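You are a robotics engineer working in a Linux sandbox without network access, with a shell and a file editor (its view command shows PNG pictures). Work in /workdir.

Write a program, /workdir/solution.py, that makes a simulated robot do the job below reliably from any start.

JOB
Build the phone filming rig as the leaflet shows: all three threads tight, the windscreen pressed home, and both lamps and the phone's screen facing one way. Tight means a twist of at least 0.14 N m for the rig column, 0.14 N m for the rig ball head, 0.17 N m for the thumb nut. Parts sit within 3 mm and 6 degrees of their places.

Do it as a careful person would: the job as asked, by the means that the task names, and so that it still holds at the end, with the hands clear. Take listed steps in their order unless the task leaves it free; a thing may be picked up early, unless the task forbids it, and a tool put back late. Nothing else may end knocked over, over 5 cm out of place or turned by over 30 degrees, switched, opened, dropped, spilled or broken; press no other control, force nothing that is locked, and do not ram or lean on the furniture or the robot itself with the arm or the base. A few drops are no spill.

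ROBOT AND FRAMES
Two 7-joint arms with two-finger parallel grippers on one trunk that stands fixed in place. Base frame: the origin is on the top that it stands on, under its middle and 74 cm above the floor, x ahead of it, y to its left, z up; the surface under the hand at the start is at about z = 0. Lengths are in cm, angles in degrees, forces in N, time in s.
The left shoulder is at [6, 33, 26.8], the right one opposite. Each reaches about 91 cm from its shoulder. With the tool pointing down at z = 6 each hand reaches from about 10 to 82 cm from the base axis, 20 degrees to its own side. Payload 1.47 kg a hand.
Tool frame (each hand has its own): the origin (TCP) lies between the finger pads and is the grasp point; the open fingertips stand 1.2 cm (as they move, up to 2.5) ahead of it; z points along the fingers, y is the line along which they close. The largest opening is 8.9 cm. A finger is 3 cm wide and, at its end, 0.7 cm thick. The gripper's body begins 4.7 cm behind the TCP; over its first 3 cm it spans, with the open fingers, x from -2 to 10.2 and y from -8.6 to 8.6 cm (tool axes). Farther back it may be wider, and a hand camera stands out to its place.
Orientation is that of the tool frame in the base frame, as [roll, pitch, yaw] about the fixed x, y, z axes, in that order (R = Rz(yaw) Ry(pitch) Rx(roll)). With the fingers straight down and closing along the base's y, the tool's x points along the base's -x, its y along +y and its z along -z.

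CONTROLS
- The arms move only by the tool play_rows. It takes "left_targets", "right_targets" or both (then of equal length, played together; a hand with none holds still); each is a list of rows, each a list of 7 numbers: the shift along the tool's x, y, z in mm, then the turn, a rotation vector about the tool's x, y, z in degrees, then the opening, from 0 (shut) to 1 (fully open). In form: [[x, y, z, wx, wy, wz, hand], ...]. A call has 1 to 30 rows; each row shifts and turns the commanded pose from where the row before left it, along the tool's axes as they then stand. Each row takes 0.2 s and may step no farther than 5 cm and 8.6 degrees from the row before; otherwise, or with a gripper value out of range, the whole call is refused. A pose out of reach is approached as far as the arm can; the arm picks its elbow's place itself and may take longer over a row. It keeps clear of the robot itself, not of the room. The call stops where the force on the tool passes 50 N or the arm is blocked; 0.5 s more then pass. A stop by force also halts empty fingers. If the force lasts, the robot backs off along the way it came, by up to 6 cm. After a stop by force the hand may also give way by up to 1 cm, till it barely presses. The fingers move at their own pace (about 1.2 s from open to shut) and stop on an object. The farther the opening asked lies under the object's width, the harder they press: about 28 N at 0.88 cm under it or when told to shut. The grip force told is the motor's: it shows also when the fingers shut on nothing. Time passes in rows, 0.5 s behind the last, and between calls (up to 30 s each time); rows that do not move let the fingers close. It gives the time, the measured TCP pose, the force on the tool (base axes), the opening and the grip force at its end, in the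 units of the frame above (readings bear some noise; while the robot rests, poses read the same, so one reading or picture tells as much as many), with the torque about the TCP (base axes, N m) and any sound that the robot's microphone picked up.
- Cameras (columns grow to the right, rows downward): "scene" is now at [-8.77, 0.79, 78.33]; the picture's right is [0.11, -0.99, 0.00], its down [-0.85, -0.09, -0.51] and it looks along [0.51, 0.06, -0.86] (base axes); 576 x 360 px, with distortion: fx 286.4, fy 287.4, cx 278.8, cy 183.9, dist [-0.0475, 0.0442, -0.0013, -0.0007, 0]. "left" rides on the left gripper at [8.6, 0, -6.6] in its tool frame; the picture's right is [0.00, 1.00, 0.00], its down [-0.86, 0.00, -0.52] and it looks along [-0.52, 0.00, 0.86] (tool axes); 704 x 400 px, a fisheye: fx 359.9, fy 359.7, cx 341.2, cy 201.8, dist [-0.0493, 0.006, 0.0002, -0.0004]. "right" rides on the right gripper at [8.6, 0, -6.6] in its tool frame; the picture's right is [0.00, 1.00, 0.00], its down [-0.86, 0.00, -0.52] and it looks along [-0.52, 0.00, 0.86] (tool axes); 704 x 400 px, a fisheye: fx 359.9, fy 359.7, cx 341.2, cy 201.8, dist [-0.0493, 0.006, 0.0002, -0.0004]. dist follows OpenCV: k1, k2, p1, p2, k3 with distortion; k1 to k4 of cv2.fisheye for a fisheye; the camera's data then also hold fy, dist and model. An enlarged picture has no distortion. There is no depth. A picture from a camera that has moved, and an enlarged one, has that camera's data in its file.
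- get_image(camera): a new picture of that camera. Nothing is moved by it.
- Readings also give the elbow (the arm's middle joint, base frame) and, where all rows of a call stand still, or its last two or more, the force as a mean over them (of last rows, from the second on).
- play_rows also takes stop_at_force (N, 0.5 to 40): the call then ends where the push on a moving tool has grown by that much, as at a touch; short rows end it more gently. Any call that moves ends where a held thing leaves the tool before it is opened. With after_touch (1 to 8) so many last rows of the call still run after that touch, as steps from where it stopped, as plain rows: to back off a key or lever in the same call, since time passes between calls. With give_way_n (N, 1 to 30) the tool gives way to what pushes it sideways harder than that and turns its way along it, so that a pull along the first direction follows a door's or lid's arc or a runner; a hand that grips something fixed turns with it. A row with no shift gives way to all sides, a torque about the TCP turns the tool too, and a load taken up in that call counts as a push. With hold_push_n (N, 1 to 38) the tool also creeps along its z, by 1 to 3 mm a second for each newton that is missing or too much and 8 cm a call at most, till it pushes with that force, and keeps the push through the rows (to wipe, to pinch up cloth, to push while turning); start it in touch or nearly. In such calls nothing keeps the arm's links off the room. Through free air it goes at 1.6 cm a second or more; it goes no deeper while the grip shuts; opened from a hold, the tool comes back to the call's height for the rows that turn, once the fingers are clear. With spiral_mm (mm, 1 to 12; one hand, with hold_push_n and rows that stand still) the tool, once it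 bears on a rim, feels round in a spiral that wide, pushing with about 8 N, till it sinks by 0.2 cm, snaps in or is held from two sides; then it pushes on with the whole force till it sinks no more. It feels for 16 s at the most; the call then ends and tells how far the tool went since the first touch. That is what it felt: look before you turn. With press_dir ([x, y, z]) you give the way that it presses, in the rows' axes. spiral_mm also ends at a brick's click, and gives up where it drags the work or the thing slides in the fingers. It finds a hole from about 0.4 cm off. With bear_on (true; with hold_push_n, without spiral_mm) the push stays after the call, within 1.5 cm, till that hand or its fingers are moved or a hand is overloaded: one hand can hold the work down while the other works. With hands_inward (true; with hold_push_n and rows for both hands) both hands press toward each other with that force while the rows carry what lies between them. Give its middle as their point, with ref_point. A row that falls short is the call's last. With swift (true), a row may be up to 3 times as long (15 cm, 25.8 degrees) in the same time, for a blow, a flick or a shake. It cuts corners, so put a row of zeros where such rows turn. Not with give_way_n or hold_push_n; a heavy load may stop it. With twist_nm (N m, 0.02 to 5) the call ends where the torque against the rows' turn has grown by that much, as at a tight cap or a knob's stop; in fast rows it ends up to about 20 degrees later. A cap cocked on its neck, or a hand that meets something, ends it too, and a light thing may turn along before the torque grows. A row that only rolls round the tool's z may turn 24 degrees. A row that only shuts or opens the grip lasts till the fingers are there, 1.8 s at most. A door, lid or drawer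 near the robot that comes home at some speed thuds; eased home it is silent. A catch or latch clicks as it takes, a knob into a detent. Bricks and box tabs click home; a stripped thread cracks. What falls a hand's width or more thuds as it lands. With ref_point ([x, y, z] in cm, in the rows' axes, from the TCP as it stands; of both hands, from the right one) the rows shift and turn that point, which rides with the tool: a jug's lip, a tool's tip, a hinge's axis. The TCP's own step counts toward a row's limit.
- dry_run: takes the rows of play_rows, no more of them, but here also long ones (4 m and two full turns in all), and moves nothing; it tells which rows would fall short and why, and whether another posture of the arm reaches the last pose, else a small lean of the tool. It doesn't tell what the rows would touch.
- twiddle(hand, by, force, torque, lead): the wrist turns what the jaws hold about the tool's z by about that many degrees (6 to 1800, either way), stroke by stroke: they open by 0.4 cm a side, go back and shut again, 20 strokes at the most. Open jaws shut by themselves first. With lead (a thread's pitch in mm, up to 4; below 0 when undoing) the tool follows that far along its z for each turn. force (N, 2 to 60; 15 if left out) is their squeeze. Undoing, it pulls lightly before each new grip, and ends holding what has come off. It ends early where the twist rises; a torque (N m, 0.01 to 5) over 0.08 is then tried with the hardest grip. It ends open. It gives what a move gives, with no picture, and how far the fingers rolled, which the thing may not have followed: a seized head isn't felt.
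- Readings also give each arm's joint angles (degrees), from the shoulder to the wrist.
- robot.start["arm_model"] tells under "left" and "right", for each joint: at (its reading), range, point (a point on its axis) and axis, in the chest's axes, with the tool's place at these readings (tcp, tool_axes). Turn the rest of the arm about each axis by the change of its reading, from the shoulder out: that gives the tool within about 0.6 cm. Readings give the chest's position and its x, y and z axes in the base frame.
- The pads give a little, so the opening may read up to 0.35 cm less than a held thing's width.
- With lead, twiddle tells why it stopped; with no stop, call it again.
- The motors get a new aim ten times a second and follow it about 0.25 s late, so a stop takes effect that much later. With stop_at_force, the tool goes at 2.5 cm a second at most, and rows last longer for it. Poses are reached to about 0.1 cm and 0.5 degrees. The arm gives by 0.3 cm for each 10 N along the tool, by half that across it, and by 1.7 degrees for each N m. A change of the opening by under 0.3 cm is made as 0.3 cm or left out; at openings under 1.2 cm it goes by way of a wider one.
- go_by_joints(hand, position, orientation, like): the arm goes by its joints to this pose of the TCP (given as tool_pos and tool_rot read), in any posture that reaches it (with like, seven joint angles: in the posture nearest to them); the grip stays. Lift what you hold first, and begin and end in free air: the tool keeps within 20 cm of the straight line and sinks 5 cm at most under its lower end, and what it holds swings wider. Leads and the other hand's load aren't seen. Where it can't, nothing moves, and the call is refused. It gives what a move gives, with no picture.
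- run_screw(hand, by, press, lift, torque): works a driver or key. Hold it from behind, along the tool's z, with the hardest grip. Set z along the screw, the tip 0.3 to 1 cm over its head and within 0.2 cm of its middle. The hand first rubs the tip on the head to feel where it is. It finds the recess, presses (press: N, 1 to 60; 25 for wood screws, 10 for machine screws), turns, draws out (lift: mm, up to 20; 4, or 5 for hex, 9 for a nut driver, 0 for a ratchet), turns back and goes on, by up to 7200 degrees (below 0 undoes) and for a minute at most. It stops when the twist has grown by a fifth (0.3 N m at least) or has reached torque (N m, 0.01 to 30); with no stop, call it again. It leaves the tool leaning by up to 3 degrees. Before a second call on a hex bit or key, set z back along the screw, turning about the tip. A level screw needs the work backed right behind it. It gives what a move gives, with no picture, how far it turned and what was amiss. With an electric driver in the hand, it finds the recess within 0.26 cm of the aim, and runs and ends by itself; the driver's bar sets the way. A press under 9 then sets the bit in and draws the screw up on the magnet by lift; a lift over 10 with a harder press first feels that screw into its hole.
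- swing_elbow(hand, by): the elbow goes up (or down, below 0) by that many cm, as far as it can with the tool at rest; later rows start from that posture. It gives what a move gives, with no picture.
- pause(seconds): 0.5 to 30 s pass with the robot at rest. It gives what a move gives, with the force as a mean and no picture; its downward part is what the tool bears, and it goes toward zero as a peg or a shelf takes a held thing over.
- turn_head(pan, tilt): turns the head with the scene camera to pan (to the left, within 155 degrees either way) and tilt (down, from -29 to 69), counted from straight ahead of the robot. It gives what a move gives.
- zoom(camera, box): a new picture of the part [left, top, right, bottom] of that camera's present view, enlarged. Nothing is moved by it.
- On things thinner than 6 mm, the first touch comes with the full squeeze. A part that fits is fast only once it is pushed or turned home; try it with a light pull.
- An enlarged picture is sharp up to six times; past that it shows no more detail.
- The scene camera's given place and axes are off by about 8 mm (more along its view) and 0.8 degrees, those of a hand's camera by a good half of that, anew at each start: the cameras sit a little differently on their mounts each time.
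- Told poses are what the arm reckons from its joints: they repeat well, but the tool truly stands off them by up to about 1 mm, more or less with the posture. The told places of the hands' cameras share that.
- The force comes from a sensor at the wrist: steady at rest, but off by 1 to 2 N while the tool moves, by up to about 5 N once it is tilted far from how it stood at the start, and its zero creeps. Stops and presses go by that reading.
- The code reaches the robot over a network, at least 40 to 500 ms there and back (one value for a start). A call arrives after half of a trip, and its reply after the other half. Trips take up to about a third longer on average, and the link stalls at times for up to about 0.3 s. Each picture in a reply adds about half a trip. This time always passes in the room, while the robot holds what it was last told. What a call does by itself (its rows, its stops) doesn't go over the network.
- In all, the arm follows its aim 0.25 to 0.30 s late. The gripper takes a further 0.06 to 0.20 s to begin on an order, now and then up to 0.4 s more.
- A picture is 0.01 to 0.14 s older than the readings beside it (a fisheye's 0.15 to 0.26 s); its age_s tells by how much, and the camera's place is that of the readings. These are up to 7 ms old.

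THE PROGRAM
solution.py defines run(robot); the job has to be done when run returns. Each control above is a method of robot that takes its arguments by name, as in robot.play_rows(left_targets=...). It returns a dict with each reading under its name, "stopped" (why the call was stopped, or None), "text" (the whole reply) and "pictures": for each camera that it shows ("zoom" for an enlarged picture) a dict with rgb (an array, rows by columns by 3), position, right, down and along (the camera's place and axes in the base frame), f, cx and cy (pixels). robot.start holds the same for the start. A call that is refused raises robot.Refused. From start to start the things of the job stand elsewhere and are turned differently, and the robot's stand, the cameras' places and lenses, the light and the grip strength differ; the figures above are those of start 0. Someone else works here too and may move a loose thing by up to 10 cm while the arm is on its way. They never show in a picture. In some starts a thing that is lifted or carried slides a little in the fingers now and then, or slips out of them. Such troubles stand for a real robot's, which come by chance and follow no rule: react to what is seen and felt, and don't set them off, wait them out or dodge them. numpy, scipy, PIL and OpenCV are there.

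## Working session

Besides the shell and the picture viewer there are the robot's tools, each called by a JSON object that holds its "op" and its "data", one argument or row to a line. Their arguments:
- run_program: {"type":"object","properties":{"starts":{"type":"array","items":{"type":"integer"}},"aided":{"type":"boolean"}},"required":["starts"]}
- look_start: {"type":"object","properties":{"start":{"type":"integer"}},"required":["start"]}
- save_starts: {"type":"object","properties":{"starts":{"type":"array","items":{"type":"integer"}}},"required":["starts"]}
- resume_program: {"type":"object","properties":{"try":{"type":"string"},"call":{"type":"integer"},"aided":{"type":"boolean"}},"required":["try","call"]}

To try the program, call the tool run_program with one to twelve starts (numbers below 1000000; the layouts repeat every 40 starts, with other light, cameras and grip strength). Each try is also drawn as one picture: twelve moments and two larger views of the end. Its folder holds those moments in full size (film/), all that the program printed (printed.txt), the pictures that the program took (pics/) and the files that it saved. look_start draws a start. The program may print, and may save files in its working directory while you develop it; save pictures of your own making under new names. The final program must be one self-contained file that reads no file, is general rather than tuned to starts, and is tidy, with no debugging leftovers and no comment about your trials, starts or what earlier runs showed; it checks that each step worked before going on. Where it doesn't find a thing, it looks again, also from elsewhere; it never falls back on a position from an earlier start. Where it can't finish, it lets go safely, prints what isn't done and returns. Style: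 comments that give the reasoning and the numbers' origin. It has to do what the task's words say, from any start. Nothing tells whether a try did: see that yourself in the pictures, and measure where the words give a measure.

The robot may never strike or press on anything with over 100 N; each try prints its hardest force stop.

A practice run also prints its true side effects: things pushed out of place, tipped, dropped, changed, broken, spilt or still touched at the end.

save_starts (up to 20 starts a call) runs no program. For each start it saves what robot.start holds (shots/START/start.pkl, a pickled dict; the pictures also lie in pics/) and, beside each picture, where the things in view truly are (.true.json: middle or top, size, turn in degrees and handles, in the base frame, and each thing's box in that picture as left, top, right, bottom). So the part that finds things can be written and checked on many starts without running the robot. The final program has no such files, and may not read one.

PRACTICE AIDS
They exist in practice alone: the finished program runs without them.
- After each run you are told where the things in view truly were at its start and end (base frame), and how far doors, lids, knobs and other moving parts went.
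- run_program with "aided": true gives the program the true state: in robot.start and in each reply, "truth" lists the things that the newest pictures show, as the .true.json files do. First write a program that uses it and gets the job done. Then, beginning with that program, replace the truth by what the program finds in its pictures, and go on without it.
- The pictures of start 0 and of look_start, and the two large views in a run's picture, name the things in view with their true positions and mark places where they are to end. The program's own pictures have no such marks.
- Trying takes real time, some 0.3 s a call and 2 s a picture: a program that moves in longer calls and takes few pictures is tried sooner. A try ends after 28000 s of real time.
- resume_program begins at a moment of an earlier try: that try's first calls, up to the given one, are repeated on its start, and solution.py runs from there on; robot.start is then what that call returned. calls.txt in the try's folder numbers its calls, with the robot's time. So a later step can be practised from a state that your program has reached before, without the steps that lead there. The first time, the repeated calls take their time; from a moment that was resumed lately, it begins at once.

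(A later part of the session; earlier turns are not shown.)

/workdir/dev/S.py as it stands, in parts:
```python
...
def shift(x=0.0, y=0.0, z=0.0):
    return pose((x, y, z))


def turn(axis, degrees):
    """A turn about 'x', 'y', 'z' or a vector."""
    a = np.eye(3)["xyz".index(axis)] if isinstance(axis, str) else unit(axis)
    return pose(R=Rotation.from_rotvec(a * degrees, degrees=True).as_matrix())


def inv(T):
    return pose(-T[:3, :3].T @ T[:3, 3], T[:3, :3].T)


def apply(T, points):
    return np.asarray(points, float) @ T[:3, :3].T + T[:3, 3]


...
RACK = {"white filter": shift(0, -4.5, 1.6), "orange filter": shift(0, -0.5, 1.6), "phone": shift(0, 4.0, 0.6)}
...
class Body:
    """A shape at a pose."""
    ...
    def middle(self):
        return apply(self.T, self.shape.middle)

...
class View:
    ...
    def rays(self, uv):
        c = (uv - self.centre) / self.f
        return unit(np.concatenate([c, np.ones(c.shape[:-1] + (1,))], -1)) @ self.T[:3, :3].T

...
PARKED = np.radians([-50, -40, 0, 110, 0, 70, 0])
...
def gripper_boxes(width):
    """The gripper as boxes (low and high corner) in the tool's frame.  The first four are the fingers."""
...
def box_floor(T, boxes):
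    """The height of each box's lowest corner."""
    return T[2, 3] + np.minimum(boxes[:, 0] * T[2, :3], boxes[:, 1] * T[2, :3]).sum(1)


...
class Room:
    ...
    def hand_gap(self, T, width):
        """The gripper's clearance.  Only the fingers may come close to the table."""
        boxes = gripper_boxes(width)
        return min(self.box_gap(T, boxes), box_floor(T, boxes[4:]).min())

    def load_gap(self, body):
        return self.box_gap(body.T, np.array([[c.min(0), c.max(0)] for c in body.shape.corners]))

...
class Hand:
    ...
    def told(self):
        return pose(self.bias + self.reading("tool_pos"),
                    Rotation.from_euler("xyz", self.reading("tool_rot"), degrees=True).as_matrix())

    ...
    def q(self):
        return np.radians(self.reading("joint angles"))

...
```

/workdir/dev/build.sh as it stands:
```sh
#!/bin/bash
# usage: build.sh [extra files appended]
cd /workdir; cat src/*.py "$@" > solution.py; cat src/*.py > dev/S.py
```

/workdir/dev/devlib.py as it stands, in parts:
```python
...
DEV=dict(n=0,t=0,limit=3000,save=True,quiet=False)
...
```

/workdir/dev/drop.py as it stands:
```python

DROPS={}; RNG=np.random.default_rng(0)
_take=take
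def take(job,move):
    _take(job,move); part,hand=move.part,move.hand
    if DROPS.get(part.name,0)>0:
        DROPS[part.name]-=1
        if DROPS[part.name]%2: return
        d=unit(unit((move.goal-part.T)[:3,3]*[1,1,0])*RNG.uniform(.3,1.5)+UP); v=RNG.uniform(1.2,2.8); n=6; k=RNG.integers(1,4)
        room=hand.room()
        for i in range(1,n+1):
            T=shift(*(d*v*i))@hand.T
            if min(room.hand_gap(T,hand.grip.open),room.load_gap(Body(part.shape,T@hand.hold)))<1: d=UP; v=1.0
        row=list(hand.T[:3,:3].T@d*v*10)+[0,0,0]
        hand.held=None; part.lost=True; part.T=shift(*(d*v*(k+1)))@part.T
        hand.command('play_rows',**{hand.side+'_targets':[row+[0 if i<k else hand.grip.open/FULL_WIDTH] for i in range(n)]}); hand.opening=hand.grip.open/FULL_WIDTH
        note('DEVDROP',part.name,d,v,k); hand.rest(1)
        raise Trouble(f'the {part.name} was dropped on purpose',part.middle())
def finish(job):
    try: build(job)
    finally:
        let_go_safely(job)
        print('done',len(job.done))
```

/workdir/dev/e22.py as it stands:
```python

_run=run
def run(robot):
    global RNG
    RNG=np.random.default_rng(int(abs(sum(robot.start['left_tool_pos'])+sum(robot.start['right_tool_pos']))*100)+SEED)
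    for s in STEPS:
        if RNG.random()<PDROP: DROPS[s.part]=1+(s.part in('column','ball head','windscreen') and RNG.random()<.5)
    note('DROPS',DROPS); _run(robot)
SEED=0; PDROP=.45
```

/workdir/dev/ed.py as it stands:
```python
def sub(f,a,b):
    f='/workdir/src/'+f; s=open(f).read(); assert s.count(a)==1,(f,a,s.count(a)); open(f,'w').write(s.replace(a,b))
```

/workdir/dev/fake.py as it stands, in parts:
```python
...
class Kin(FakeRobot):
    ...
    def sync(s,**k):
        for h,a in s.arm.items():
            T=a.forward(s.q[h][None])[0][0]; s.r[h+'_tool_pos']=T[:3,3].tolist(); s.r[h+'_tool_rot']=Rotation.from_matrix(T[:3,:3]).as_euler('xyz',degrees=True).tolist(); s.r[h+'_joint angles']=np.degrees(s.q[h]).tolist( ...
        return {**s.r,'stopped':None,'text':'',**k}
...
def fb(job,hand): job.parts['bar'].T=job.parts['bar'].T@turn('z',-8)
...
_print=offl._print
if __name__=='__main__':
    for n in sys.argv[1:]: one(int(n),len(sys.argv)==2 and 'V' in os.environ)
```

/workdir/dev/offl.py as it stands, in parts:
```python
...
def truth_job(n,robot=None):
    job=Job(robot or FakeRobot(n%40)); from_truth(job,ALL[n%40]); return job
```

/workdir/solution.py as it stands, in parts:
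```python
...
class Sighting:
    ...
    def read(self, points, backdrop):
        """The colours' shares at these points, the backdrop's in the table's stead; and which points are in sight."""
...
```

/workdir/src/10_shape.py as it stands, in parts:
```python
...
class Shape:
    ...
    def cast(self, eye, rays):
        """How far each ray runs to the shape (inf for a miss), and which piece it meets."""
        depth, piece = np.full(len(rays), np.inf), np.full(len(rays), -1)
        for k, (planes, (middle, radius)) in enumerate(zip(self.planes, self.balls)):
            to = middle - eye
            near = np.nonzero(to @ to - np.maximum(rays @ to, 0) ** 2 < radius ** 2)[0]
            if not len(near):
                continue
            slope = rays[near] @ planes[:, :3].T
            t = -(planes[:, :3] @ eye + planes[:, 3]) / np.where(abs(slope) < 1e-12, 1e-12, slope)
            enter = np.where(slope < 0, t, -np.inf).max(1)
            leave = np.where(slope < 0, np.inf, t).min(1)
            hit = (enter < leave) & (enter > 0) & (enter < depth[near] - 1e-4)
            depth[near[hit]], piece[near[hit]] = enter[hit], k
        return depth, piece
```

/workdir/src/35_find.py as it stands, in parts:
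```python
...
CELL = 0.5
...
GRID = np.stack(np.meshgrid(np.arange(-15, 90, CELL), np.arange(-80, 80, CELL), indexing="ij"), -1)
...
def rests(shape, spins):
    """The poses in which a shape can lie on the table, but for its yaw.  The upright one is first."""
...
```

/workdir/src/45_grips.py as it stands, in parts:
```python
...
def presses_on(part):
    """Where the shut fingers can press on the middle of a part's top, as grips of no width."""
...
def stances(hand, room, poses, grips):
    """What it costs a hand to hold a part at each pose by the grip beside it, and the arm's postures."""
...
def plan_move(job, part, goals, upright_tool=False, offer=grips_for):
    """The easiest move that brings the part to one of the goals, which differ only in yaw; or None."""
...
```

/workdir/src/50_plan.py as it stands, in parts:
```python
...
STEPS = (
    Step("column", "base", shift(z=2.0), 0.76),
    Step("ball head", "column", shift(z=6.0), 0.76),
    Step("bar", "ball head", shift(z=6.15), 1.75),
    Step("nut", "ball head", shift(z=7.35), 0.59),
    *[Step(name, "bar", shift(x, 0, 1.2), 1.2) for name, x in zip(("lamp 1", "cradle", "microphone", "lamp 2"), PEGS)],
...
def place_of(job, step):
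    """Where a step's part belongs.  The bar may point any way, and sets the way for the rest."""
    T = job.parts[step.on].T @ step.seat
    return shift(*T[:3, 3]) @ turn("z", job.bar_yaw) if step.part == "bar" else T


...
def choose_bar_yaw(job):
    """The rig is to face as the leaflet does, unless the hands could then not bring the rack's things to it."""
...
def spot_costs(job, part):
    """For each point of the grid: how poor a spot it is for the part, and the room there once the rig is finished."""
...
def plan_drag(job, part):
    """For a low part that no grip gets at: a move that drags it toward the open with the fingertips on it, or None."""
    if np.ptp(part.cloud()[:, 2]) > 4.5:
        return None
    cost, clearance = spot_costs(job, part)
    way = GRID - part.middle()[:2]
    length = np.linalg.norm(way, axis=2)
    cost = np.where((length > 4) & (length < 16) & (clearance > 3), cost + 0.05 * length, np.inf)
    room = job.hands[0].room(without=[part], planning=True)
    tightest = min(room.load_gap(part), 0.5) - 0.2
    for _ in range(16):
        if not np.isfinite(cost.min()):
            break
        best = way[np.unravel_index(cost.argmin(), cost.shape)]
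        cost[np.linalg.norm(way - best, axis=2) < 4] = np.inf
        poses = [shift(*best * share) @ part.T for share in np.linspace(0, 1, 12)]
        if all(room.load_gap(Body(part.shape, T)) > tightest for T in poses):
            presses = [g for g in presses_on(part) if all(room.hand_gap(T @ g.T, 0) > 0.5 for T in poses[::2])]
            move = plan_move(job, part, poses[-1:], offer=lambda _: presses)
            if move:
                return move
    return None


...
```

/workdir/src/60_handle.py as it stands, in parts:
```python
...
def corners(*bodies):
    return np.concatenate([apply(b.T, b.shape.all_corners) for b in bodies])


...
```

```bash
cd /workdir && cat > dev/t34.py <<'EOF'
"""t34.py layout part k : why does plan_drag fail"""
from fake import *
def setup(n,name,k,seed):
    DEV['quiet']=True; r=Kin(n); job=r.job=truth_job(n,r)
    for h in job.hands: r.q[h.side]=PARKED.copy()
    job.readings=r.sync()
    for h in job.hands: h.T=h.told()
    choose_bar_yaw(job); step=[s for s in STEPS if s.part==name][0]
    for s in STEPS[:STEPS.index(step)]:
        p=job.parts[s.part]; p.T=place_of(job,s); p.on=job.parts[s.on]; job.done.append(s.part)
        if s.part=='nut': fb(job,None)
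    p=job.parts[name]; rng=np.random.default_rng(seed+n); room=job.hands[0].room(without=[p],planning=True)
    if name in RACK: k=1+k%(len(p.rests)-1)
    for i in range(500):
        T=shift(*(p.T[:2,3]+rng.normal(0,7,2)))@turn('z',rng.uniform(0,360))@p.rests[k]
        if room.load_gap(Body(p.shape,T))>.3 and job.table[tuple(((T[:2,3]-GRID[0,0])/CELL).astype(int))]: break
    p.T=T; return job,p,step
if __name__=='__main__':
    n,name,k=int(sys.argv[1]),sys.argv[2],int(sys.argv[3])
    job,part,step=setup(n,name,k,k+int(os.environ.get('SEED',0)))
    P=offl._print
    P(part.T.round(2)); P('in rack frame',apply(inv(job.fixed[1].T),corners(part)).min(0),apply(inv(job.fixed[1].T),corners(part)).max(0))
    cost, clearance = spot_costs(job, part)
    way = GRID - part.middle()[:2]
    length = np.linalg.norm(way, axis=2)
    cost = np.where((length > 4) & (length < 16) & (clearance > 3), cost + 0.05 * length, np.inf)
    room = job.hands[0].room(without=[part], planning=True)
    tightest = min(room.load_gap(part), 0.5) - 0.2
    P('tightest',tightest,len(presses_on(part)))
    for _ in range(16):
        if not np.isfinite(cost.min()): break
        best = way[np.unravel_index(cost.argmin(), cost.shape)]
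        cost[np.linalg.norm(way - best, axis=2) < 4] = np.inf
        poses = [shift(*best * share) @ part.T for share in np.linspace(0, 1, 12)]
        g=min(room.load_gap(Body(part.shape, T)) for T in poses)
        presses = [g for g in presses_on(part) if all(room.hand_gap(T @ g.T, 0) > 0.5 for T in poses[::2])]
        move = plan_move(job, part, poses[-1:], offer=lambda _: presses)
        P(best.round(),round(g,2),len(presses),move and move.cost)
    for h in job.hands:
        gs=presses_on(part); c,q=stances(h,h.room(without=[part],planning=True),[part.T]*len(gs),gs); P(h.side,np.isfinite(c).sum())
    P([round(box_floor(part.T@g.T,gripper_boxes(0)[:4]).min(),2) for g in gs[:7]], [round(room.hand_gap(part.T@g.T,0),2) for g in gs])
EOF
export OMP_NUM_THREADS=1 OPENBLAS_NUM_THREADS=1; cd dev; (python3 t34.py 0 "white filter" 4 > /tmp/a.txt 2>&1 &); python3 t34.py 15 "white filter" 1; sleep 3; cat /tmp/a.txt
```

```text
[[  0.99  -0.    -0.14  44.65]
 [  0.14   0.     0.99 -49.45]
 [  0.    -1.     0.     0.15]
 [  0.     0.     0.     1.  ]]
in rack frame [-16.04455486  -0.01344459   0.        ] [-9.22488538  5.6606649   0.3       ]
tightest 0.3 0
[4. 5.] 4.41 0 None
[6. 8.] 4.41 0 None
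[6. 1.] 4.41 0 None
[-0.  4.] 4.41 0 None
[2. 8.] 4.41 0 None
[ 7. 12.] 4.41 0 None
[-4. -1.] 3.68 0 None
[8. 5.] 4.41 0 None
[ 9. -2.] 3.31 0 None
[12. -6.] 1.59 0 None
[ 4. -2.] 2.18 0 None
[-8. -1.] 3.37 0 None
[-2.  8.] 4.37 0 None
[ 3. 12.] 3.29 0 None
[-12.  -2.] 3.42 0 None
[10.  8.] 3.81 0 None
left 0
right 0
[] []
[[  0.99   0.     0.15  31.96]
 [ -0.15   0.     0.99 -33.39]
 [  0.    -1.     0.     0.15]
 [  0.     0.     0.     1.  ]]
in rack frame [ -2.10497963 -12.0422152    0.        ] [ 4.74880807 -6.31782518  0.3       ]
tightest 0.1656861021437523 0
[-9. 12.] 0.37 0 None
[-9.  8.] 0.37 0 None
[-5. 11.] 0.37 0 None
[-13.   9.] 0.37 0 None
[-8.  4.] 0.37 0 None
[-0. 12.] 0.37 0 None
[ 9. 13.] -0.04 0 None
[ 4. 12.] -0.04 0 None
[-4. 15.] 0.37 0 None
[-5.  7.] 0.37 0 None
[-6.  1.] 0.37 0 None
[-3.  4.] 0.37 0 None
[-12.   5.] 0.37 0 None
[-1.  8.] 0.37 0 None
[-3. -2.] 0.37 0 None
[12. 10.] -0.04 0 None
left 0
right 0
[] []
```

```bash
cd /workdir/dev && python3 - <<'EOF'
from ed import sub
sub('10_shape.py','''            slope = rays[near] @ planes[:, :3].T
            t = -(planes[:, :3] @ eye + planes[:, 3]) / np.where(abs(slope) < 1e-12, 1e-12, slope)
''','''            slope = rays[near] @ planes[:, :3].T
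            slope[abs(slope) < 1e-12] = 1e-12
            t = -(planes[:, :3] @ eye + planes[:, 3]) / slope
''')
EOF
cat ed.py; export OMP_NUM_THREADS=1 OPENBLAS_NUM_THREADS=1;  (python3 t34.py 0 "white filter" 4 > /tmp/a.txt 2>&1 &); python3 t34.py 15 "white filter" 1; sleep 3; cat /tmp/a.txt
```

```text
def sub(f,a,b):
    f='/workdir/src/'+f; s=open(f).read(); assert s.count(a)==1,(f,a,s.count(a)); open(f,'w').write(s.replace(a,b))
[[  0.99  -0.    -0.14  44.65]
 [  0.14   0.     0.99 -49.45]
 [  0.    -1.     0.     0.15]
 [  0.     0.     0.     1.  ]]
in rack frame [-16.04455486  -0.01344459   0.        ] [-9.22488538  5.6606649   0.3       ]
tightest 0.3 84
[4. 5.] 4.41 31 0.973406445205705
[6. 8.] 4.41 25 1.2380942690607253
[6. 1.] 4.41 27 1.256865731031445
[-0.  4.] 4.41 30 0.6036580508077148
[2. 8.] 4.41 26 0.7120602784112815
[ 7. 12.] 4.41 20 1.2348913146155889
[-4. -1.] 3.68 25 0.6379589564229016
[8. 5.] 4.41 25 1.3501337279344012
[ 9. -2.] 3.31 24 1.2928831775030138
[12. -6.] 1.59 21 0.7271182803431737
[ 4. -2.] 2.18 27 0.6275212470676887
[-8. -1.] 3.37 15 0.8751143333805809
[-2.  8.] 4.37 13 0.6025495071598914
[ 3. 12.] 3.29 26 0.709613326221335
[-12.  -2.] 3.42 9 1.9151402712263317
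[10.  8.] 3.81 23 1.6002302072689345
left 0
right 28
[np.float64(0.3), np.float64(0.25), np.float64(0.25), np.float64(0.23), np.float64(0.23), np.float64(0.21), np.float64(0.21)] [np.float64(3.41), np.float64(3.16), np.float64(-0.34), np.float64(-0.2), np.float64(-0.22), np.float64(-3.53), np.float64(1.74), np.float64(2.7), np.float64(3.16), np.float64(2.7), np.float64(-0.2), np.float64(1.65), np.float64(-3.53), np.float64(0.12), np.float64(3.0), np.float64(3.16), np.float64(-0.15), np.float64(-0.2), np.float64(-0.15), np.float64(-3.53), np.float64(-2.36), np.float64(3.01), np.float64(1.96), np.float64(-2.01), np.float64(-0.2), np.float64(-3.68), np.float64(-3.53), np.float64(-3.76), np.float64(1.86), np.float64(-1.57), np.float64(-2.22), np.float64(-2.57), np.float64(-2.28), np.float64(-3.53), np.float64(-1.62), np.float64(1.46), np.float64(-1.26), np.float64(1.47), np.float64(-3.02), np.float64(1.47), np.float64(-3.53), np.float64(0.18), np.float64(3.41), np.float64(-0.34), np.float64(3.41), np.float64(-0.22), np.float64(3.06), np.float64(-3.53), np.float64(0.76), np.float64(2.7), np.float64(1.33), np.float64(3.64), np.float64(-0.2), np.float64(3.06), np.float64(-3.53), np.float64(0.92), np.float64(1.7), np.float64(-0.15), np.float64(3.64), np.float64(-1.31), np.float64(3.06), np.float64(-3.53), np.float64(1.96), np.float64(-0.6), np.float64(-2.01), np.float64(1.96), np.float64(-3.68), np.float64(1.33), np.float64(-3.76), np.float64(1.08), np.float64(1.62), np.float64(-2.22), np.float64(-1.57), np.float64(-2.28), np.float64(-2.57), np.float64(-3.53), np.float64(-0.67), np.float64(2.23), np.float64(1.47), np.float64(-1.26), np.float64(-0.2), np.float64(-3.02), np.float64(-3.53), np.float64(-0.41)]
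[[  0.99   0.     0.15  31.96]
 [ -0.15   0.     0.99 -33.39]
 [  0.    -1.     0.     0.15]
 [  0.     0.     0.     1.  ]]
in rack frame [ -2.10497963 -12.0422152    0.        ] [ 4.74880807 -6.31782518  0.3       ]
tightest 0.1656861021437523 84
[-9. 12.] 0.37 28 0.6872715056062423
[-9.  8.] 0.37 30 2.015416503180779
[-5. 11.] 0.37 29 0.6124074532512112
[-13.   9.] 0.37 19 2.575552960735002
[-8.  4.] 0.37 29 2.642480476386063
[-0. 12.] 0.37 27 2.700983360010146
[ 9. 13.] -0.04 0 None
[ 4. 12.] -0.04 0 None
[-4. 15.] 0.37 30 1.3114192464679653
[-5.  7.] 0.37 35 0.6617380768405959
[-6.  1.] 0.37 31 2.5186971121018367
[-3.  4.] 0.37 36 0.6536952187568927
[-12.   5.] 0.37 13 2.758533810359188
[-1.  8.] 0.37 29 1.2774751890958278
[-3. -2.] 0.37 35 1.4761701025430005
[12. 10.] -0.04 0 None
left 20
right 37
[np.float64(0.3), np.float64(0.25), np.float64(0.25), np.float64(0.23), np.float64(0.23), np.float64(0.21), np.float64(0.21)] [np.float64(1.09), np.float64(-1.23), np.float64(0.44), np.float64(-2.34), np.float64(0.94), np.float64(-3.79), np.float64(-0.09), np.float64(1.07), np.float64(0.01), np.float64(0.45), np.float64(-2.05), np.float64(0.91), np.float64(-3.53), np.float64(0.22), np.float64(1.16), np.float64(0.99), np.float64(0.89), np.float64(-0.2), np.float64(1.41), np.float64(-3.53), np.float64(1.81), np.float64(1.77), np.float64(1.61), np.float64(1.6), np.float64(-0.2), np.float64(1.1), np.float64(-3.53), np.float64(0.92), np.float64(1.16), np.float64(0.89), np.float64(1.26), np.float64(-0.2), np.float64(0.56), np.float64(-3.53), np.float64(-0.05), np.float64(1.08), np.float64(0.46), np.float64(0.28), np.float64(-0.2), np.float64(-0.6), np.float64(-3.53), np.float64(-1.66), np.float64(1.52), np.float64(0.44), np.float64(-0.32), np.float64(-0.2), np.float64(-2.34), np.float64(-3.53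), np.float64(-3.79), np.float64(1.07), np.float64(0.45), np.float64(-0.13), np.float64(-0.2), np.float64(-2.05), np.float64(-3.53), np.float64(-3.41), np.float64(1.16), np.float64(0.89), np.float64(1.1), np.float64(-0.2), np.float64(0.19), np.float64(-3.53), np.float64(-0.11), np.float64(1.77), np.float64(1.6), np.float64(1.61), np.float64(-0.2), np.float64(1.17), np.float64(-3.53), np.float64(0.27), np.float64(1.16), np.float64(1.26), np.float64(0.89), np.float64(-0.2), np.float64(1.42), np.float64(-3.53), np.float64(1.45), np.float64(1.08), np.float64(0.28), np.float64(0.46), np.float64(-0.6), np.float64(0.91), np.float64(-3.53), np.float64(1.57)]
```

```bash
cd /workdir && cp -r src dev/src_bak5 && dev/build.sh dev/devlib.py dev/drop.py dev/e22.py && python3 -c "import ast;ast.parse(open('solution.py').read())" && wc -l solution.py && cd dev && export OMP_NUM_THREADS=1 OPENBLAS_NUM_THREADS=1 && (timeout 500 python3 t31.py 15,0,2 "white filter" > /tmp/a.txt 2>&1 &) ; cd /workdir/dev; export OMP_NUM_THREADS=1 OPENBLAS_NUM_THREADS=1; timeout 500 python3 t31.py 0,2,15 phone; cat /tmp/a.txt
```

```text
2487 solution.py
0 phone up [ 0. -1.  0.] [ 53. -15.] OK 4s  >pho:R0.7 {drag 0.00} pho:R5.2
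0 phone up [0. 1. 0.] [ 50. -19.] OK 8s  >pho:L9.7 pho:L5.4
0 phone up [ 0. -1.  0.] [ 21. -15.] OK 5s  pho:R6.2
0 phone up [0. 1. 0.] [ 52. -23.] OK 5s  >pho:R0.1 {drag 0.00} pho:R7.1
0 phone up [ 0. -1.  0.] [ 55. -35.] OK 1s  pho:R5.4
0 phone up [0. 1. 0.] [ 50. -26.] OK 12s  >pho:R0.1 {drag 0.00} >pho:R8.7 pho:L5.0
2 phone up [ 0. -1.  0.] [ 16. -25.] OK 4s  pho:R7.7
2 phone up [0. 1. 0.] [ 65. -45.] OK 3s  pho:R5.8
2 phone up [ 0. -1.  0.] [ 50. -45.] OK 1s  pho:R5.3
2 phone up [0. 1. 0.] [ 45. -36.] OK 1s  pho:R5.0
2 phone up [ 0. -1.  0.] [ 53. -22.] OK 2s  pho:R6.3
2 phone up [0. 1. 0.] [ 53. -46.] OK 4s  >pho:R0.1 {drag 0.00} pho:R5.1
15 phone up [ 0. -1.  0.] [ 58. -61.] OK 6s  >pho:R10.0 pho:R5.9
15 phone up [0. 1. 0.] [ 52. -39.] OK 1s  pho:R4.9
15 phone up [ 0. -1.  0.] [ 51. -50.] OK 1s  pho:R6.8
15 phone up [0. 1. 0.] [ 41. -52.] OK 6s  >pho:R12.2 pho:R6.0
15 phone up [ 0. -1.  0.] [ 54. -60.] OK 1s  pho:R5.3
15 phone up [0. 1. 0.] [ 20. -54.] OK 1s  pho:R6.0
15 white filter up [ 0. -1.  0.] [ 26. -63.] OK 2s  whif:R5.2
15 white filter up [ 0. -1.  0.] [ 45. -49.] OK 22s  >whif:R1.0 {drag 30.00} >whif:R10.0 whif:L5.8
15 white filter up [ 0. -1.  0.] [ 19. -47.] OK 6s  >whif:R14.9 whif:R5.2
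15 white filter up [ 0. -1.  0.] [ 28. -42.] OK 2s  whif:R6.1
15 white filter up [ 0. -1.  0.] [ 26. -59.] OK 3s  whif:R6.1
15 white filter up [ 0. -1.  0.] [ 28. -64.] OK 2s  whif:R7.7
0 white filter up [ 0. -1.  0.] [ 28. -37.] OK 2s  whif:L6.4
0 white filter up [ 0. -1.  0.] [ 29. -20.] OK 15s  >whif:L10.4 whif:L5.9
0 white filter up [ 0. -1.  0.] [ 17. -16.] OK 2s  whif:L8.2
0 white filter up [ 0. -1.  0.] [ 20. -30.] OK 9s  >whif:L10.2 whif:L6.1
```

{"op": "run_program", "data": {
  "starts": [240,242,255,257,268,271]
}}

```text
start 240: the program ran to its end; ended at 2266 s after 1066 calls; force stops 0; side effects: none; picture: runs/028_start240/film.png
truly, at the start (base frame, cm): cross bar middle [36.6, 45.3, 1.2], turned 174.0 degrees; video lamp middle [40.8, -16.7, 3.4], turned -48.0 degrees; white lamp filter middle [37.0, -29.0, 4.8], turned -90.0 degrees; video lamp middle [50.4, -5.0, 3.4], turned 101.0 degrees; orange lamp filter middle [41.0, -29.0, 4.8], turned -90.0 degrees; phone cradle middle [31.1, -31.3, 3.5], turned 33.0 degrees; teal phone middle [45.5, -29.0, 8.0], turned -90.0 degrees; rig microphone middle [23.9, -14.5, 3.8], turned 164.0 degrees; rig column middle [50.0, 14.0, 1.2], turned -153.0 degrees; rig ball head middle [46.7, 35.0, 1.9], turned 157.0 degrees; thumb nut middle [34.0, 28.3, 1.1], turned -29.0 degrees; foam windscreen middle [26.0, 2.8, 1.7], turned 155.0 degrees; leaflet middle [68.6, -2.3, 13.3], turned -90.0 degrees; weighted rig base middle [37.5, 5.5, 1.4], turned -90.0 degrees
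truly, at the end (base frame, cm): cross bar middle [37.5, 5.5, 15.3], turned 83.0 degrees; video lamp middle [35.5, -8.9, 18.7], turned -98.0 degrees; white lamp filter middle [38.2, 20.1, 20.5], turned -98.0 degrees; video lamp middle [39.3, 19.9, 18.6], turned -98.0 degrees; orange lamp filter middle [34.5, -8.7, 20.5], turned -98.0 degrees; phone cradle middle [38.4, 11.8, 18.8], turned -97.0 degrees; teal phone middle [38.3, 11.8, 24.9], turned -97.0 degrees; rig microphone middle [36.7, -0.8, 19.1], turned -98.0 degrees; rig column middle [37.5, 5.5, 5.4], turned 32.0 degrees; rig ball head middle [37.6, 5.0, 12.0], turned -76.0 degrees; thumb nut middle [37.5, 5.5, 16.4], turned -132.0 degrees; foam windscreen middle [36.7, -0.8, 22.2], turned 175.0 degrees
Fitting the column: the column was dropped on purpose.
Fitting the ball head: the ball head was dropped on purpose.
Fitting the bar: the windscreen was dropped on purpose.
Fitting the nut: the nut was dropped on purpose.
Fitting the microphone: the microphone was dropped on purpose.
Fitting the orange filter: the orange filter was dropped on purpose.
The rig is built.

start 242: the program ran to its end; ended at 1532 s after 823 calls; force stops 0; side effects: none; picture: runs/028_start242/film.png
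truly, at the start (base frame, cm): cross bar middle [45.9, 32.7, 1.2], turned -20.0 degrees; video lamp middle [26.0, -16.2, 3.4], turned 140.0 degrees; white lamp filter middle [32.0, -39.0, 4.8], turned -90.0 degrees; video lamp middle [46.5, -8.9, 3.4], turned -90.0 degrees; orange lamp filter middle [36.0, -39.0, 4.8], turned -90.0 degrees; phone cradle middle [16.1, -4.9, 3.5], turned -162.0 degrees; teal phone middle [40.5, -39.0, 8.0], turned -90.0 degrees; rig microphone middle [34.2, -14.7, 3.8], turned 104.0 degrees; rig column middle [33.1, -24.0, 1.2], turned -84.0 degrees; rig ball head middle [40.7, 12.3, 1.9], turned -120.0 degrees; thumb nut middle [-0.1, 11.8, 1.1], turned -54.0 degrees; foam windscreen middle [48.9, -28.5, 1.7], turned -67.0 degrees; weighted rig base middle [32.5, -4.5, 1.4], turned -90.0 degrees; leaflet middle [63.7, 0.9, 13.3], turned -91.0 degrees
truly, at the end (base frame, cm): cross bar middle [32.5, -4.5, 15.3], turned -91.0 degrees; video lamp middle [44.5, 8.5, 3.4], turned -150.0 degrees; white lamp filter middle [32.0, -39.0, 4.8], turned -90.0 degrees; video lamp middle [46.5, -8.9, 3.4], turned -90.0 degrees; orange lamp filter middle [36.0, -39.0, 4.8], turned -90.0 degrees; phone cradle middle [16.1, -4.9, 3.5], turned -162.0 degrees; teal phone middle [40.5, -39.0, 8.0], turned -90.0 degrees; rig microphone middle [18.8, 9.8, 3.8], turned -180.0 degrees; rig column middle [32.5, -4.5, 5.4], turned 75.0 degrees; rig ball head middle [32.9, -4.5, 12.0], turned 1.0 degrees; thumb nut middle [-1.4, 6.0, 1.1], turned -23.0 degrees; foam windscreen middle [54.4, -31.9, 2.4], turned -84.0 degrees
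Fitting the ball head: the ball head was dropped on purpose.
Fitting the ball head: the ball head isn't where it was.
Fitting the bar: the nut was dropped on purpose.
Fitting the nut: the nut can't be found.
Fitting the nut: the nut can't be found.
Fitting the nut: no hand can bring the nut to its place.
Fitting the nut: no hand can bring the nut to its place.
Fitting the nut: no hand can bring the nut to its place.
Fitting the nut: no hand can bring the nut to its place.
Not done: nut, lamp 1, cradle, microphone, lamp 2, windscreen, white filter, phone, orange filter.

start 255: the program ran to its end; ended at 2089 s after 1052 calls; force stops 0; side effects: none; picture: runs/028_start255/film.png
truly, at the start (base frame, cm): cross bar middle [40.6, -8.1, 1.2], turned 170.0 degrees; video lamp middle [55.3, -52.7, 3.4], turned -179.0 degrees; white lamp filter middle [37.0, -59.0, 4.8], turned -90.0 degrees; video lamp middle [10.0, -56.9, 3.4], turned 5.0 degrees; orange lamp filter middle [41.0, -59.0, 4.8], turned -90.0 degrees; phone cradle middle [46.5, -46.7, 3.5], turned -98.0 degrees; teal phone middle [45.5, -59.0, 8.0], turned -90.0 degrees; rig microphone middle [36.3, -48.6, 3.8], turned 61.0 degrees; rig column middle [53.8, -23.1, 1.2], turned -37.0 degrees; rig ball head middle [12.3, -4.0, 1.9], turned -24.0 degrees; thumb nut middle [48.1, 8.5, 1.1], turned 84.0 degrees; foam windscreen middle [25.4, -19.4, 1.7], turned -14.0 degrees; weighted rig base middle [37.5, -24.5, 1.4], turned -90.0 degrees; leaflet middle [70.0, -22.9, 13.3], turned -92.0 degrees
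truly, at the end (base frame, cm): cross bar middle [37.5, -24.5, 15.3], turned 84.0 degrees; video lamp middle [38.9, -10.1, 18.7], turned -96.0 degrees; white lamp filter middle [37.8, -10.1, 20.5], turned 84.0 degrees; video lamp middle [35.9, -39.0, 18.7], turned -96.0 degrees; orange lamp filter middle [41.0, -59.0, 4.8], turned -90.0 degrees; phone cradle middle [38.2, -18.2, 18.8], turned -97.0 degrees; teal phone middle [45.3, -39.2, 3.6], turned -1.0 degrees; rig microphone middle [36.9, -30.9, 19.1], turned 84.0 degrees; rig column middle [37.5, -24.5, 5.4], turned 153.0 degrees; rig ball head middle [37.6, -24.9, 12.0], turned -77.0 degrees; thumb nut middle [37.5, -24.5, 16.4], turned 16.0 degrees; foam windscreen middle [36.9, -30.9, 22.2], turned -63.0 degrees
Fitting the column: the column was dropped on purpose.
Fitting the ball head: the ball head slipped.
Fitting the ball head: the ball head was dropped on purpose.
Fitting the nut: the nut was dropped on purpose.
Fitting the cradle: the cradle slipped.
Fitting the phone: the phone was dropped on purpose.
Fitting the phone: no hand can bring the phone to its place.
Fitting the phone: no hand can bring the phone to its place.
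Fitting the phone: no hand can bring the phone to its place.
Fitting the phone: no hand can bring the phone to its place.
Not done: phone, orange filter.

start 257: the program ran to its end; ended at 2560 s after 1196 calls; force stops 0; side effects: none; picture: runs/028_start257/film.png
truly, at the start (base frame, cm): cross bar middle [19.9, 10.6, 1.2], turned 134.0 degrees; video lamp middle [42.6, -31.1, 3.4], turned -97.0 degrees; white lamp filter middle [37.0, -49.0, 4.8], turned -90.0 degrees; video lamp middle [25.5, -62.9, 3.4], turned 18.0 degrees; orange lamp filter middle [41.0, -49.0, 4.8], turned -90.0 degrees; phone cradle middle [26.8, -27.9, 3.5], turned 177.0 degrees; teal phone middle [45.5, -49.0, 8.0], turned -90.0 degrees; rig microphone middle [50.4, -26.1, 3.8], turned 30.0 degrees; rig column middle [49.8, -17.1, 1.2], turned 46.0 degrees; rig ball head middle [48.1, 1.2, 1.9], turned 5.0 degrees; thumb nut middle [49.4, 15.2, 1.1], turned 143.0 degrees; foam windscreen middle [14.7, -39.6, 1.7], turned 45.0 degrees; weighted rig base middle [37.5, -14.5, 1.4], turned -90.0 degrees; leaflet middle [66.4, -19.7, 13.3], turned -92.0 degrees
truly, at the end (base frame, cm): cross bar middle [37.4, -14.5, 15.3], turned 77.0 degrees; video lamp middle [40.6, -0.4, 18.7], turned -103.0 degrees; white lamp filter middle [36.2, -46.5, 5.8], turned -86.0 degrees; video lamp middle [34.0, -28.6, 18.7], turned -103.0 degrees; orange lamp filter middle [41.0, -49.0, 4.8], turned -90.0 degrees; phone cradle middle [38.9, -8.3, 18.8], turned -103.0 degrees; teal phone middle [45.5, -49.0, 8.0], turned -90.0 degrees; rig microphone middle [36.0, -20.7, 19.1], turned 76.0 degrees; rig column middle [37.5, -14.5, 5.4], turned 46.0 degrees; rig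 ball head middle [37.9, -14.4, 12.0], turned 8.0 degrees; thumb nut middle [37.5, -14.5, 16.4], turned -131.0 degrees; foam windscreen middle [36.0, -20.7, 22.2], turned -28.0 degrees
Fitting the column: the column was dropped on purpose.
Fitting the bar: the lamp 1 was dropped on purpose.
Fitting the bar: the windscreen was dropped on purpose.
Fitting the bar: the bar was dropped on purpose.
Fitting the nut: the nut was dropped on purpose.
Fitting the white filter: the white filter was dropped on purpose.
Fitting the white filter: the white filter isn't where it was.
Fitting the white filter: the white filter isn't where it was.
Fitting the white filter: the white filter isn't where it was.
Fitting the white filter: the white filter isn't where it was.
Not done: white filter, phone, orange filter.

start 268: the program ran to its end; ended at 2292 s after 1124 calls; force stops 0; side effects: none; picture: runs/028_start268/film.png
truly, at the start (base frame, cm): cross bar middle [20.9, 1.5, 1.2], turned -82.0 degrees; video lamp middle [46.0, -16.8, 3.4], turned 168.0 degrees; white lamp filter middle [37.0, -39.0, 4.8], turned -90.0 degrees; video lamp middle [47.5, -23.2, 3.4], turned 3.0 degrees; orange lamp filter middle [41.0, -39.0, 4.8], turned -90.0 degrees; phone cradle middle [17.6, -36.7, 3.5], turned 96.0 degrees; teal phone middle [45.5, -39.0, 8.0], turned -90.0 degrees; rig microphone middle [41.2, -24.8, 3.8], turned 179.0 degrees; rig column middle [31.6, -18.4, 1.2], turned 35.0 degrees; rig ball head middle [45.9, 26.1, 1.9], turned -10.0 degrees; thumb nut middle [10.0, 18.4, 1.1], turned 27.0 degrees; foam windscreen middle [51.8, -9.9, 1.7], turned -144.0 degrees; weighted rig base middle [37.5, -4.5, 1.4], turned -90.0 degrees; leaflet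 middle [68.2, 3.7, 13.3], turned -87.0 degrees
truly, at the end (base frame, cm): cross bar middle [37.7, -4.5, 15.3], turned -96.0 degrees; video lamp middle [39.0, 10.0, 18.6], turned -96.0 degrees; white lamp filter middle [38.0, 10.1, 20.5], turned -96.0 degrees; video lamp middle [36.2, -18.8, 18.7], turned -96.0 degrees; orange lamp filter middle [35.1, -18.7, 20.5], turned -96.0 degrees; phone cradle middle [38.4, 1.9, 18.8], turned -96.0 degrees; teal phone middle [38.4, 1.8, 24.9], turned -96.0 degrees; rig microphone middle [37.1, -10.8, 19.1], turned 174.0 degrees; rig column middle [37.7, -4.5, 5.4], turned 40.0 degrees; rig ball head middle [37.4, -4.8, 12.0], turned -135.0 degrees; thumb nut middle [37.7, -4.5, 16.4], turned -8.0 degrees; foam windscreen middle [37.1, -10.8, 22.2], turned -2.0 degrees
Fitting the ball head: the ball head was dropped on purpose.
Fitting the lamp 1: the lamp 1 was dropped on purpose.
Fitting the lamp 1: a pose is too close to something.
Fitting the white filter: the white filter was dropped on purpose.
The rig is built.

start 271: the program ran to its end; ended at 1046 s after 506 calls; force stops 0; side effects: none; picture: runs/028_start271/film.png
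truly, at the start (base frame, cm): cross bar middle [25.9, 42.0, 1.2], turned -6.0 degrees; video lamp middle [40.6, -8.2, 3.4], turned 143.0 degrees; white lamp filter middle [37.0, -29.0, 4.8], turned -90.0 degrees; video lamp middle [49.1, -3.4, 3.4], turned -90.0 degrees; orange lamp filter middle [41.0, -29.0, 4.8], turned -90.0 degrees; phone cradle middle [49.8, -12.8, 3.5], turned 6.0 degrees; teal phone middle [45.5, -29.0, 8.0], turned -90.0 degrees; rig microphone middle [44.5, 21.1, 3.8], turned 156.0 degrees; rig column middle [22.2, 2.3, 1.2], turned -74.0 degrees; rig ball head middle [27.5, 21.8, 1.9], turned 147.0 degrees; thumb nut middle [10.2, 22.5, 1.1], turned -118.0 degrees; foam windscreen middle [27.8, -21.7, 1.7], turned 154.0 degrees; weighted rig base middle [37.5, 5.5, 1.4], turned -90.0 degrees; leaflet middle [67.7, 8.0, 13.3], turned -91.0 degrees
truly, at the end (base frame, cm): cross bar middle [25.9, 42.0, 1.2], turned -6.0 degrees; video lamp middle [23.5, -7.9, 3.4], turned 150.0 degrees; white lamp filter middle [37.0, -29.0, 4.8], turned -90.0 degrees; video lamp middle [49.1, -3.4, 3.4], turned -90.0 degrees; orange lamp filter middle [41.0, -29.0, 4.8], turned -90.0 degrees; phone cradle middle [49.8, -12.8, 3.5], turned 6.0 degrees; teal phone middle [45.5, -29.0, 8.0], turned -90.0 degrees; rig microphone middle [49.1, 19.5, 3.8], turned 150.0 degrees; rig column middle [37.5, 5.5, 5.4], turned 146.0 degrees; rig ball head middle [37.9, 5.3, 12.0], turned -28.0 degrees; thumb nut middle [18.7, 9.4, 1.1], turned -122.0 degrees; foam windscreen middle [24.4, -25.9, 1.7], turned -114.0 degrees
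Fitting the bar: the nut was dropped on purpose.
Fitting the bar: the nut slipped.
Fitting the bar: the windscreen was dropped on purpose.
While recovering: a pose is too close to something.
While recovering: a pose is too close to something.
While recovering: a pose is too close to something.
Fitting the bar: a pose is too close to something.
Fitting the bar: a pose is too close to something.
Fitting the bar: a pose is too close to something.
Fitting the bar: a pose is too close to something.
Not done: bar, nut, lamp 1, cradle, microphone, lamp 2, windscreen, white filter, phone, orange filter.
```

```bash
cd /workdir && ls runs/028_start242 | head -20; grep -n -i "DEVDROP\|search\|askew\|review\|SHIFT\|FIT\|Trouble" runs/028_start242/log.txt | tail -60
```

```text
calls.txt
ck_ballhead.pkl
ck_bar.pkl
ck_column.pkl
ck_nut.pkl
film
film.png
legs.txt
log.txt
p0009.pkl
p0012.pkl
p0016.pkl
p0019.pkl
p0025.pkl
p0028.pkl
p0032.pkl
p0035.pkl
p0041.pkl
p0044.pkl
p0047.pkl
224:[667 1225] review windscreen 0.99
225:[667 1225] search nut 0.00 None None
226:[667 1225] askew 0.00 [ -1.66 -32.58 1.48] [ 0.1 -0.99 0.02]
227:[667 1225] PRINT Fitting the nut: the nut can't be found.
228:[679 1263] review rig 0.84
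229:[679 1263] review lamp 1 0.92
230:[679 1263] review cradle 0.98
231:[679 1263] review microphone 0.87
232:[679 1263] review lamp 2 0.93
233:[679 1263] review windscreen 1.00
234:[679 1263] search nut 0.00 None None
235:[679 1263] askew 0.00 [-2.21 32.32 3.1 ] [ 0.1 -0.99 0.01]
236:[709 1306] review rig 0.87
237:[709 1306] review lamp 1 0.92
238:[709 1306] review cradle 0.98
239:[709 1306] review microphone 0.81
240:[709 1306] review lamp 2 0.96
241:[709 1306] review windscreen 0.98
242:[709 1306] search nut 0.00 None None
243:[709 1306] askew 0.00 [-2.23 32.92 2.05] [ 0.1 -1. -0.01]
244:[745 1366] review rig 0.87
245:[745 1366] review lamp 1 0.91
246:[745 1366] review cradle 0.99
247:[745 1366] review microphone 0.84
248:[745 1366] review lamp 2 0.95
249:[745 1366] review windscreen 0.99
250:[745 1366] search nut 0.00 None None
251:[745 1366] askew 0.58 [-1.45 6.45 1. ] [-0.21 -0.9 -0.37]
252:[745 1366] PRINT Fitting the nut: no hand can bring the nut to its place.
253:[760 1420] review rig 0.79
254:[760 1420] review nut None
255:[760 1420] review lamp 1 0.82
256:[760 1420] review cradle 0.98
257:[760 1420] review microphone 0.87
258:[760 1420] review lamp 2 0.97
259:[760 1420] review windscreen None
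260:[760 1420] PRINT Fitting the nut: no hand can bring the nut to its place.
261:[776 1455] review rig 0.81
262:[776 1455] review nut None
263:[776 1455] review lamp 1 0.87
264:[776 1455] review cradle 0.97
265:[776 1455] review microphone 0.89
266:[776 1455] review lamp 2 0.92
267:[776 1455] review windscreen None
268:[776 1455] PRINT Fitting the nut: no hand can bring the nut to its place.
269:[792 1489] review rig 0.82
270:[792 1489] review nut None
271:[792 1489] review lamp 1 0.80
272:[792 1489] review cradle 0.98
273:[792 1489] review microphone 0.88
274:[792 1489] review lamp 2 0.94
275:[792 1489] review windscreen None
276:[792 1489] PRINT Fitting the nut: no hand can bring the nut to its place.
277:[808 1527] review rig 0.80
278:[808 1527] review nut None
279:[808 1527] review lamp 1 0.79
280:[808 1527] review cradle 0.99
281:[808 1527] review microphone 0.92
282:[808 1527] review lamp 2 0.96
283:[808 1527] review windscreen None
```

```bash
cd /workdir && for s in 255 257 271; do echo == $s; grep -n "DEVDROP" runs/028_start$s/log.txt | tail -1; n=$(grep -n "DEVDROP" runs/028_start$s/log.txt | tail -1 | cut -d: -f1); tail -n +$((n-8)) runs/028_start$s/log.txt | cut -c1-200 | head -70; done
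```

```text
== 255
327:[1000 2010] DEVDROP phone [-0.13 0.75 0.65] 2.13 3
[978 1977] down white filter 0.10
[982 1982] measure white filter 1 q1.00 n97 [-0.03 -0.01 0.05 -0.08 -0.4 -0.02] 1.00
[982 1982] checkpoint phone
[982 1982] FIT phone right 0.27 0.86 [[-34. 6. 0. 123. -0. 50. 56.] [ 25. -25. 0. 126. 0. 79. 121.]]
[988 1991] measure phone 1 q1.00 n180 [-0.12 0.02 0.03 -0.06 0.06 -0.24] 1.00
[992 1998] measure phone 2 q0.98 n286 [ 0.01 0. 0.01 0.01 -0.02 0.03] 0.94
[996 2004] width 0.83 27.90 [-0.1 0.6 0.2]
[998 2005] hold phone q1.00 n39 [-0.13 0.02 -0.04 0.29 -0.45 0.06] None 0.83
[1000 2010] DEVDROP phone [-0.13 0.75 0.65] 2.13 3
[1001 2012] PRINT Fitting the phone: the phone was dropped on purpose.
[1011 2024] review rig 0.81
[1011 2024] search phone 0.23 [ 45.28 -36.51 0.02] 0.95
[1011 2024] askew 0.86 [ 45.27 -39.29 3.66] [ 1. 0.01 -0. ]
[1011 2024] PRINT Fitting the phone: no hand can bring the phone to its place.
[1021 2047] review rig 0.86
[1021 2047] PRINT Fitting the phone: no hand can bring the phone to its place.
[1031 2060] review rig 0.87
[1031 2060] PRINT Fitting the phone: no hand can bring the phone to its place.
[1041 2073] review rig 0.87
[1041 2073] PRINT Fitting the phone: no hand can bring the phone to its place.
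[1051 2086] review rig 0.89
[1052 2089] PRINT Not done: phone, orange filter.
== 257
328:[989 2138] DEVDROP white filter [0.04 0.74 0.67] 2.01 2
[969 2105] pressed 10 0.00 [-1.2 0.5 10.7] True
[973 2111] measure windscreen 1 q1.00 n167 [ 0.02 0.01 0.05 -0.04 0.03 0.47] 1.00
[973 2111] checkpoint white filter
[973 2111] FIT white filter right 2.12 0.30 [[-27. -9. -0. 152. -0. 37. 63.] [ 45. -0. -0. 114. 0. 66. -32.]]
[978 2119] measure white filter 1 q0.88 n126 [-0.04 0.07 0.11 0.29 -0.09 -0.4 ] 0.88
[981 2124] measure white filter 2 q0.91 n241 [ 0.01 0. 0.04 0.02 0.16 -0.04] 0.94
[985 2131] width 0.27 25.00 [ 0.2 0.5 -0.1]
[987 2132] hold white filter q1.00 n33 [ 0.09 0.01 0.18 0.34 0.03 -0.08] None 0.32
[989 2138] DEVDROP white filter [0.04 0.74 0.67] 2.01 2
[990 2140] PRINT Fitting the white filter: the white filter was dropped on purpose.
[1000 2155] review rig 0.89
[1000 2155] search white filter 0.35 [ 35.49 -46.58 2.59] 0.13
[1000 2155] askew 0.35 [ -5.57 -42.64 2.1 ] [ 0.01 -0.85 -0.53]
[1029 2205] review rig 0.85
[1029 2205] search white filter 0.28 [ -5.58 -37.49 0. ] 0.01
[1029 2205] askew 1.00 [-2.74 29.98 5.49] [ 0.19 -0.48 0.86]
[1029 2205] SHIFT white filter left 13.51 [21.01 12.04]
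[1034 2231] REFUSED go_by_joints it found no way there; nothing moved left [ 82.8 -54.4 55.3 105.7 -12.5 139.9 48.1] [ 84.26 -89.86 83.96 139.97 33.45 120.82 51.44] [-8.45 30.76 14.53]
[1038 2236] measure white filter 1 q0.25 n209 [-0.86 -0.82 0.1 -0.64 -0.47 -1.02] 0.25
[1038 2236] PRINT Fitting the white filter: the white filter isn't where it was.
[1070 2288] review rig 0.84
[1070 2288] search white filter 0.38 [ -5.58 -38.1 0.01] 0.01
[1070 2288] askew 1.00 [-2.72 31.4 5.46] [-0.1 -0.44 0.89]
[1070 2288] SHIFT white filter left 14.51 [20.9 17.57]
[1081 2324] measure white filter 1 q0.18 n192 [ 1.15 1.19 0.36 2.09 -4.12 -15.87] 0.18
[1081 2324] PRINT Fitting the white filter: the white filter isn't where it was.
[1115 2385] review rig 0.85
[1115 2385] search white filter 0.34 [ -5.17 -38.94 0.6 ] 0.01
[1115 2385] askew 1.00 [-2.55 30.16 5.9 ] [-0.15 -0.47 0.87]
[1115 2385] FIT white filter left 8.32 0.30 [[ 89. -9. 0. 167. 17. 81. -26.] [ 62. 27. -0. 81. -30. 107. -42.]]
[1122 2411] measure white filter 1 q0.21 n226 [ 1.04 -0.14 -0.3 -2.18 -8.46 -7.09] 0.21
[1122 2411] PRINT Fitting the white filter: the white filter isn't where it was.
[1155 2468] review rig 0.84
[1155 2468] search white filter 0.32 [ -5.19 -38.88 0.6 ] 0.01
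[1155 2468] askew 0.95 [-2.78 31.46 5.35] [ 0.28 -0.41 0.87]
[1155 2468] SHIFT white filter left 22.56 [20.9 17.57]
[1162 2494] measure white filter 1 q0.12 n207 [-0.14 -0.39 0.03 -0.11 0.03 -3.26] 0.12
[1162 2494] PRINT Fitting the white filter: the white filter isn't where it was.
[1193 2545] review rig 0.85
[1193 2545] search white filter 0.37 [ -5.58 -38.04 0. ] 0.01
[1193 2545] askew 1.00 [-3.31 30.93 4.38] [ 0.03 -0.48 0.88]
[1195 2560] PRINT Not done: white filter, phone, orange filter.
== 271
149:[464 976] DEVDROP windscreen [0. 0. 1.] 1.00 2
[438 919] hold lamp 2 q0.98 n143 [-0.05 0. -0. -0.12 0.09 0.27] None 5.80
[442 924] hold lamp 2 q1.00 n130 [-0.02 0. 0.02 0.11 -0.07 0.02] 0.03 5.80
[446 932] put down [0.02 0.02 0.14] [ 0.1 -1.1 -0.1]
[450 937] measure lamp 2 1 q0.98 n265 [-0. -0.01 0.08 0.14 -0.01 0.01] 0.98
[450 937] SHIFT windscreen left 5.31 [ 33.5 -46. ]
[456 965] measure windscreen 1 q1.00 n190 [-0.08 0.04 -0.02 0.09 0.27 -0.39] 1.00
[460 970] width 2.00 27.60 [-0.4 -0.5 0.1]
[462 971] hold windscreen q1.00 n83 [ 0.02 0. 0.06 -0.01 0.01 -0.08] None 2.00
[464 976] DEVDROP windscreen [0. 0. 1.] 1.00 2
[465 978] PRINT Fitting the bar: the windscreen was dropped on purpose.
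[470 989] PRINT While recovering: a pose is too close to something.
[475 999] PRINT While recovering: a pose is too close to something.
[480 1007] PRINT While recovering: a pose is too close to something.
[480 1007] FIT bar left 4.33 2.80 [[-20. -15. -0. 173. -0. 22. -26.] [ 45. -1. -0. 129. 0. 53. -45.]]
[480 1007] PRINT Fitting the bar: a pose is too close to something.
[484 1016] FIT bar left 5.84 2.80 [[-21. -15. 1. 173. 1. 22. 153.] [ 45. -1. 0. 129. 0. 53. 135.]]
[484 1016] PRINT Fitting the bar: a pose is too close to something.
[488 1022] FIT bar left 8.33 2.80 [[-20. -15. -0. 173. -0. 22. -26.] [ 45. -1. -0. 129. 0. 53. -45.]]
[488 1022] PRINT Fitting the bar: a pose is too close to something.
[492 1028] FIT bar left 9.84 2.80 [[-21. -15. 1. 173. 1. 22. 153.] [ 45. -1. 0. 129. 0. 53. 135.]]
[492 1028] PRINT Fitting the bar: a pose is too close to something.
[502 1046] PRINT Not done: bar, nut, lamp 1, cradle, microphone, lamp 2, windscreen, white filter, phone, orange filter.
```

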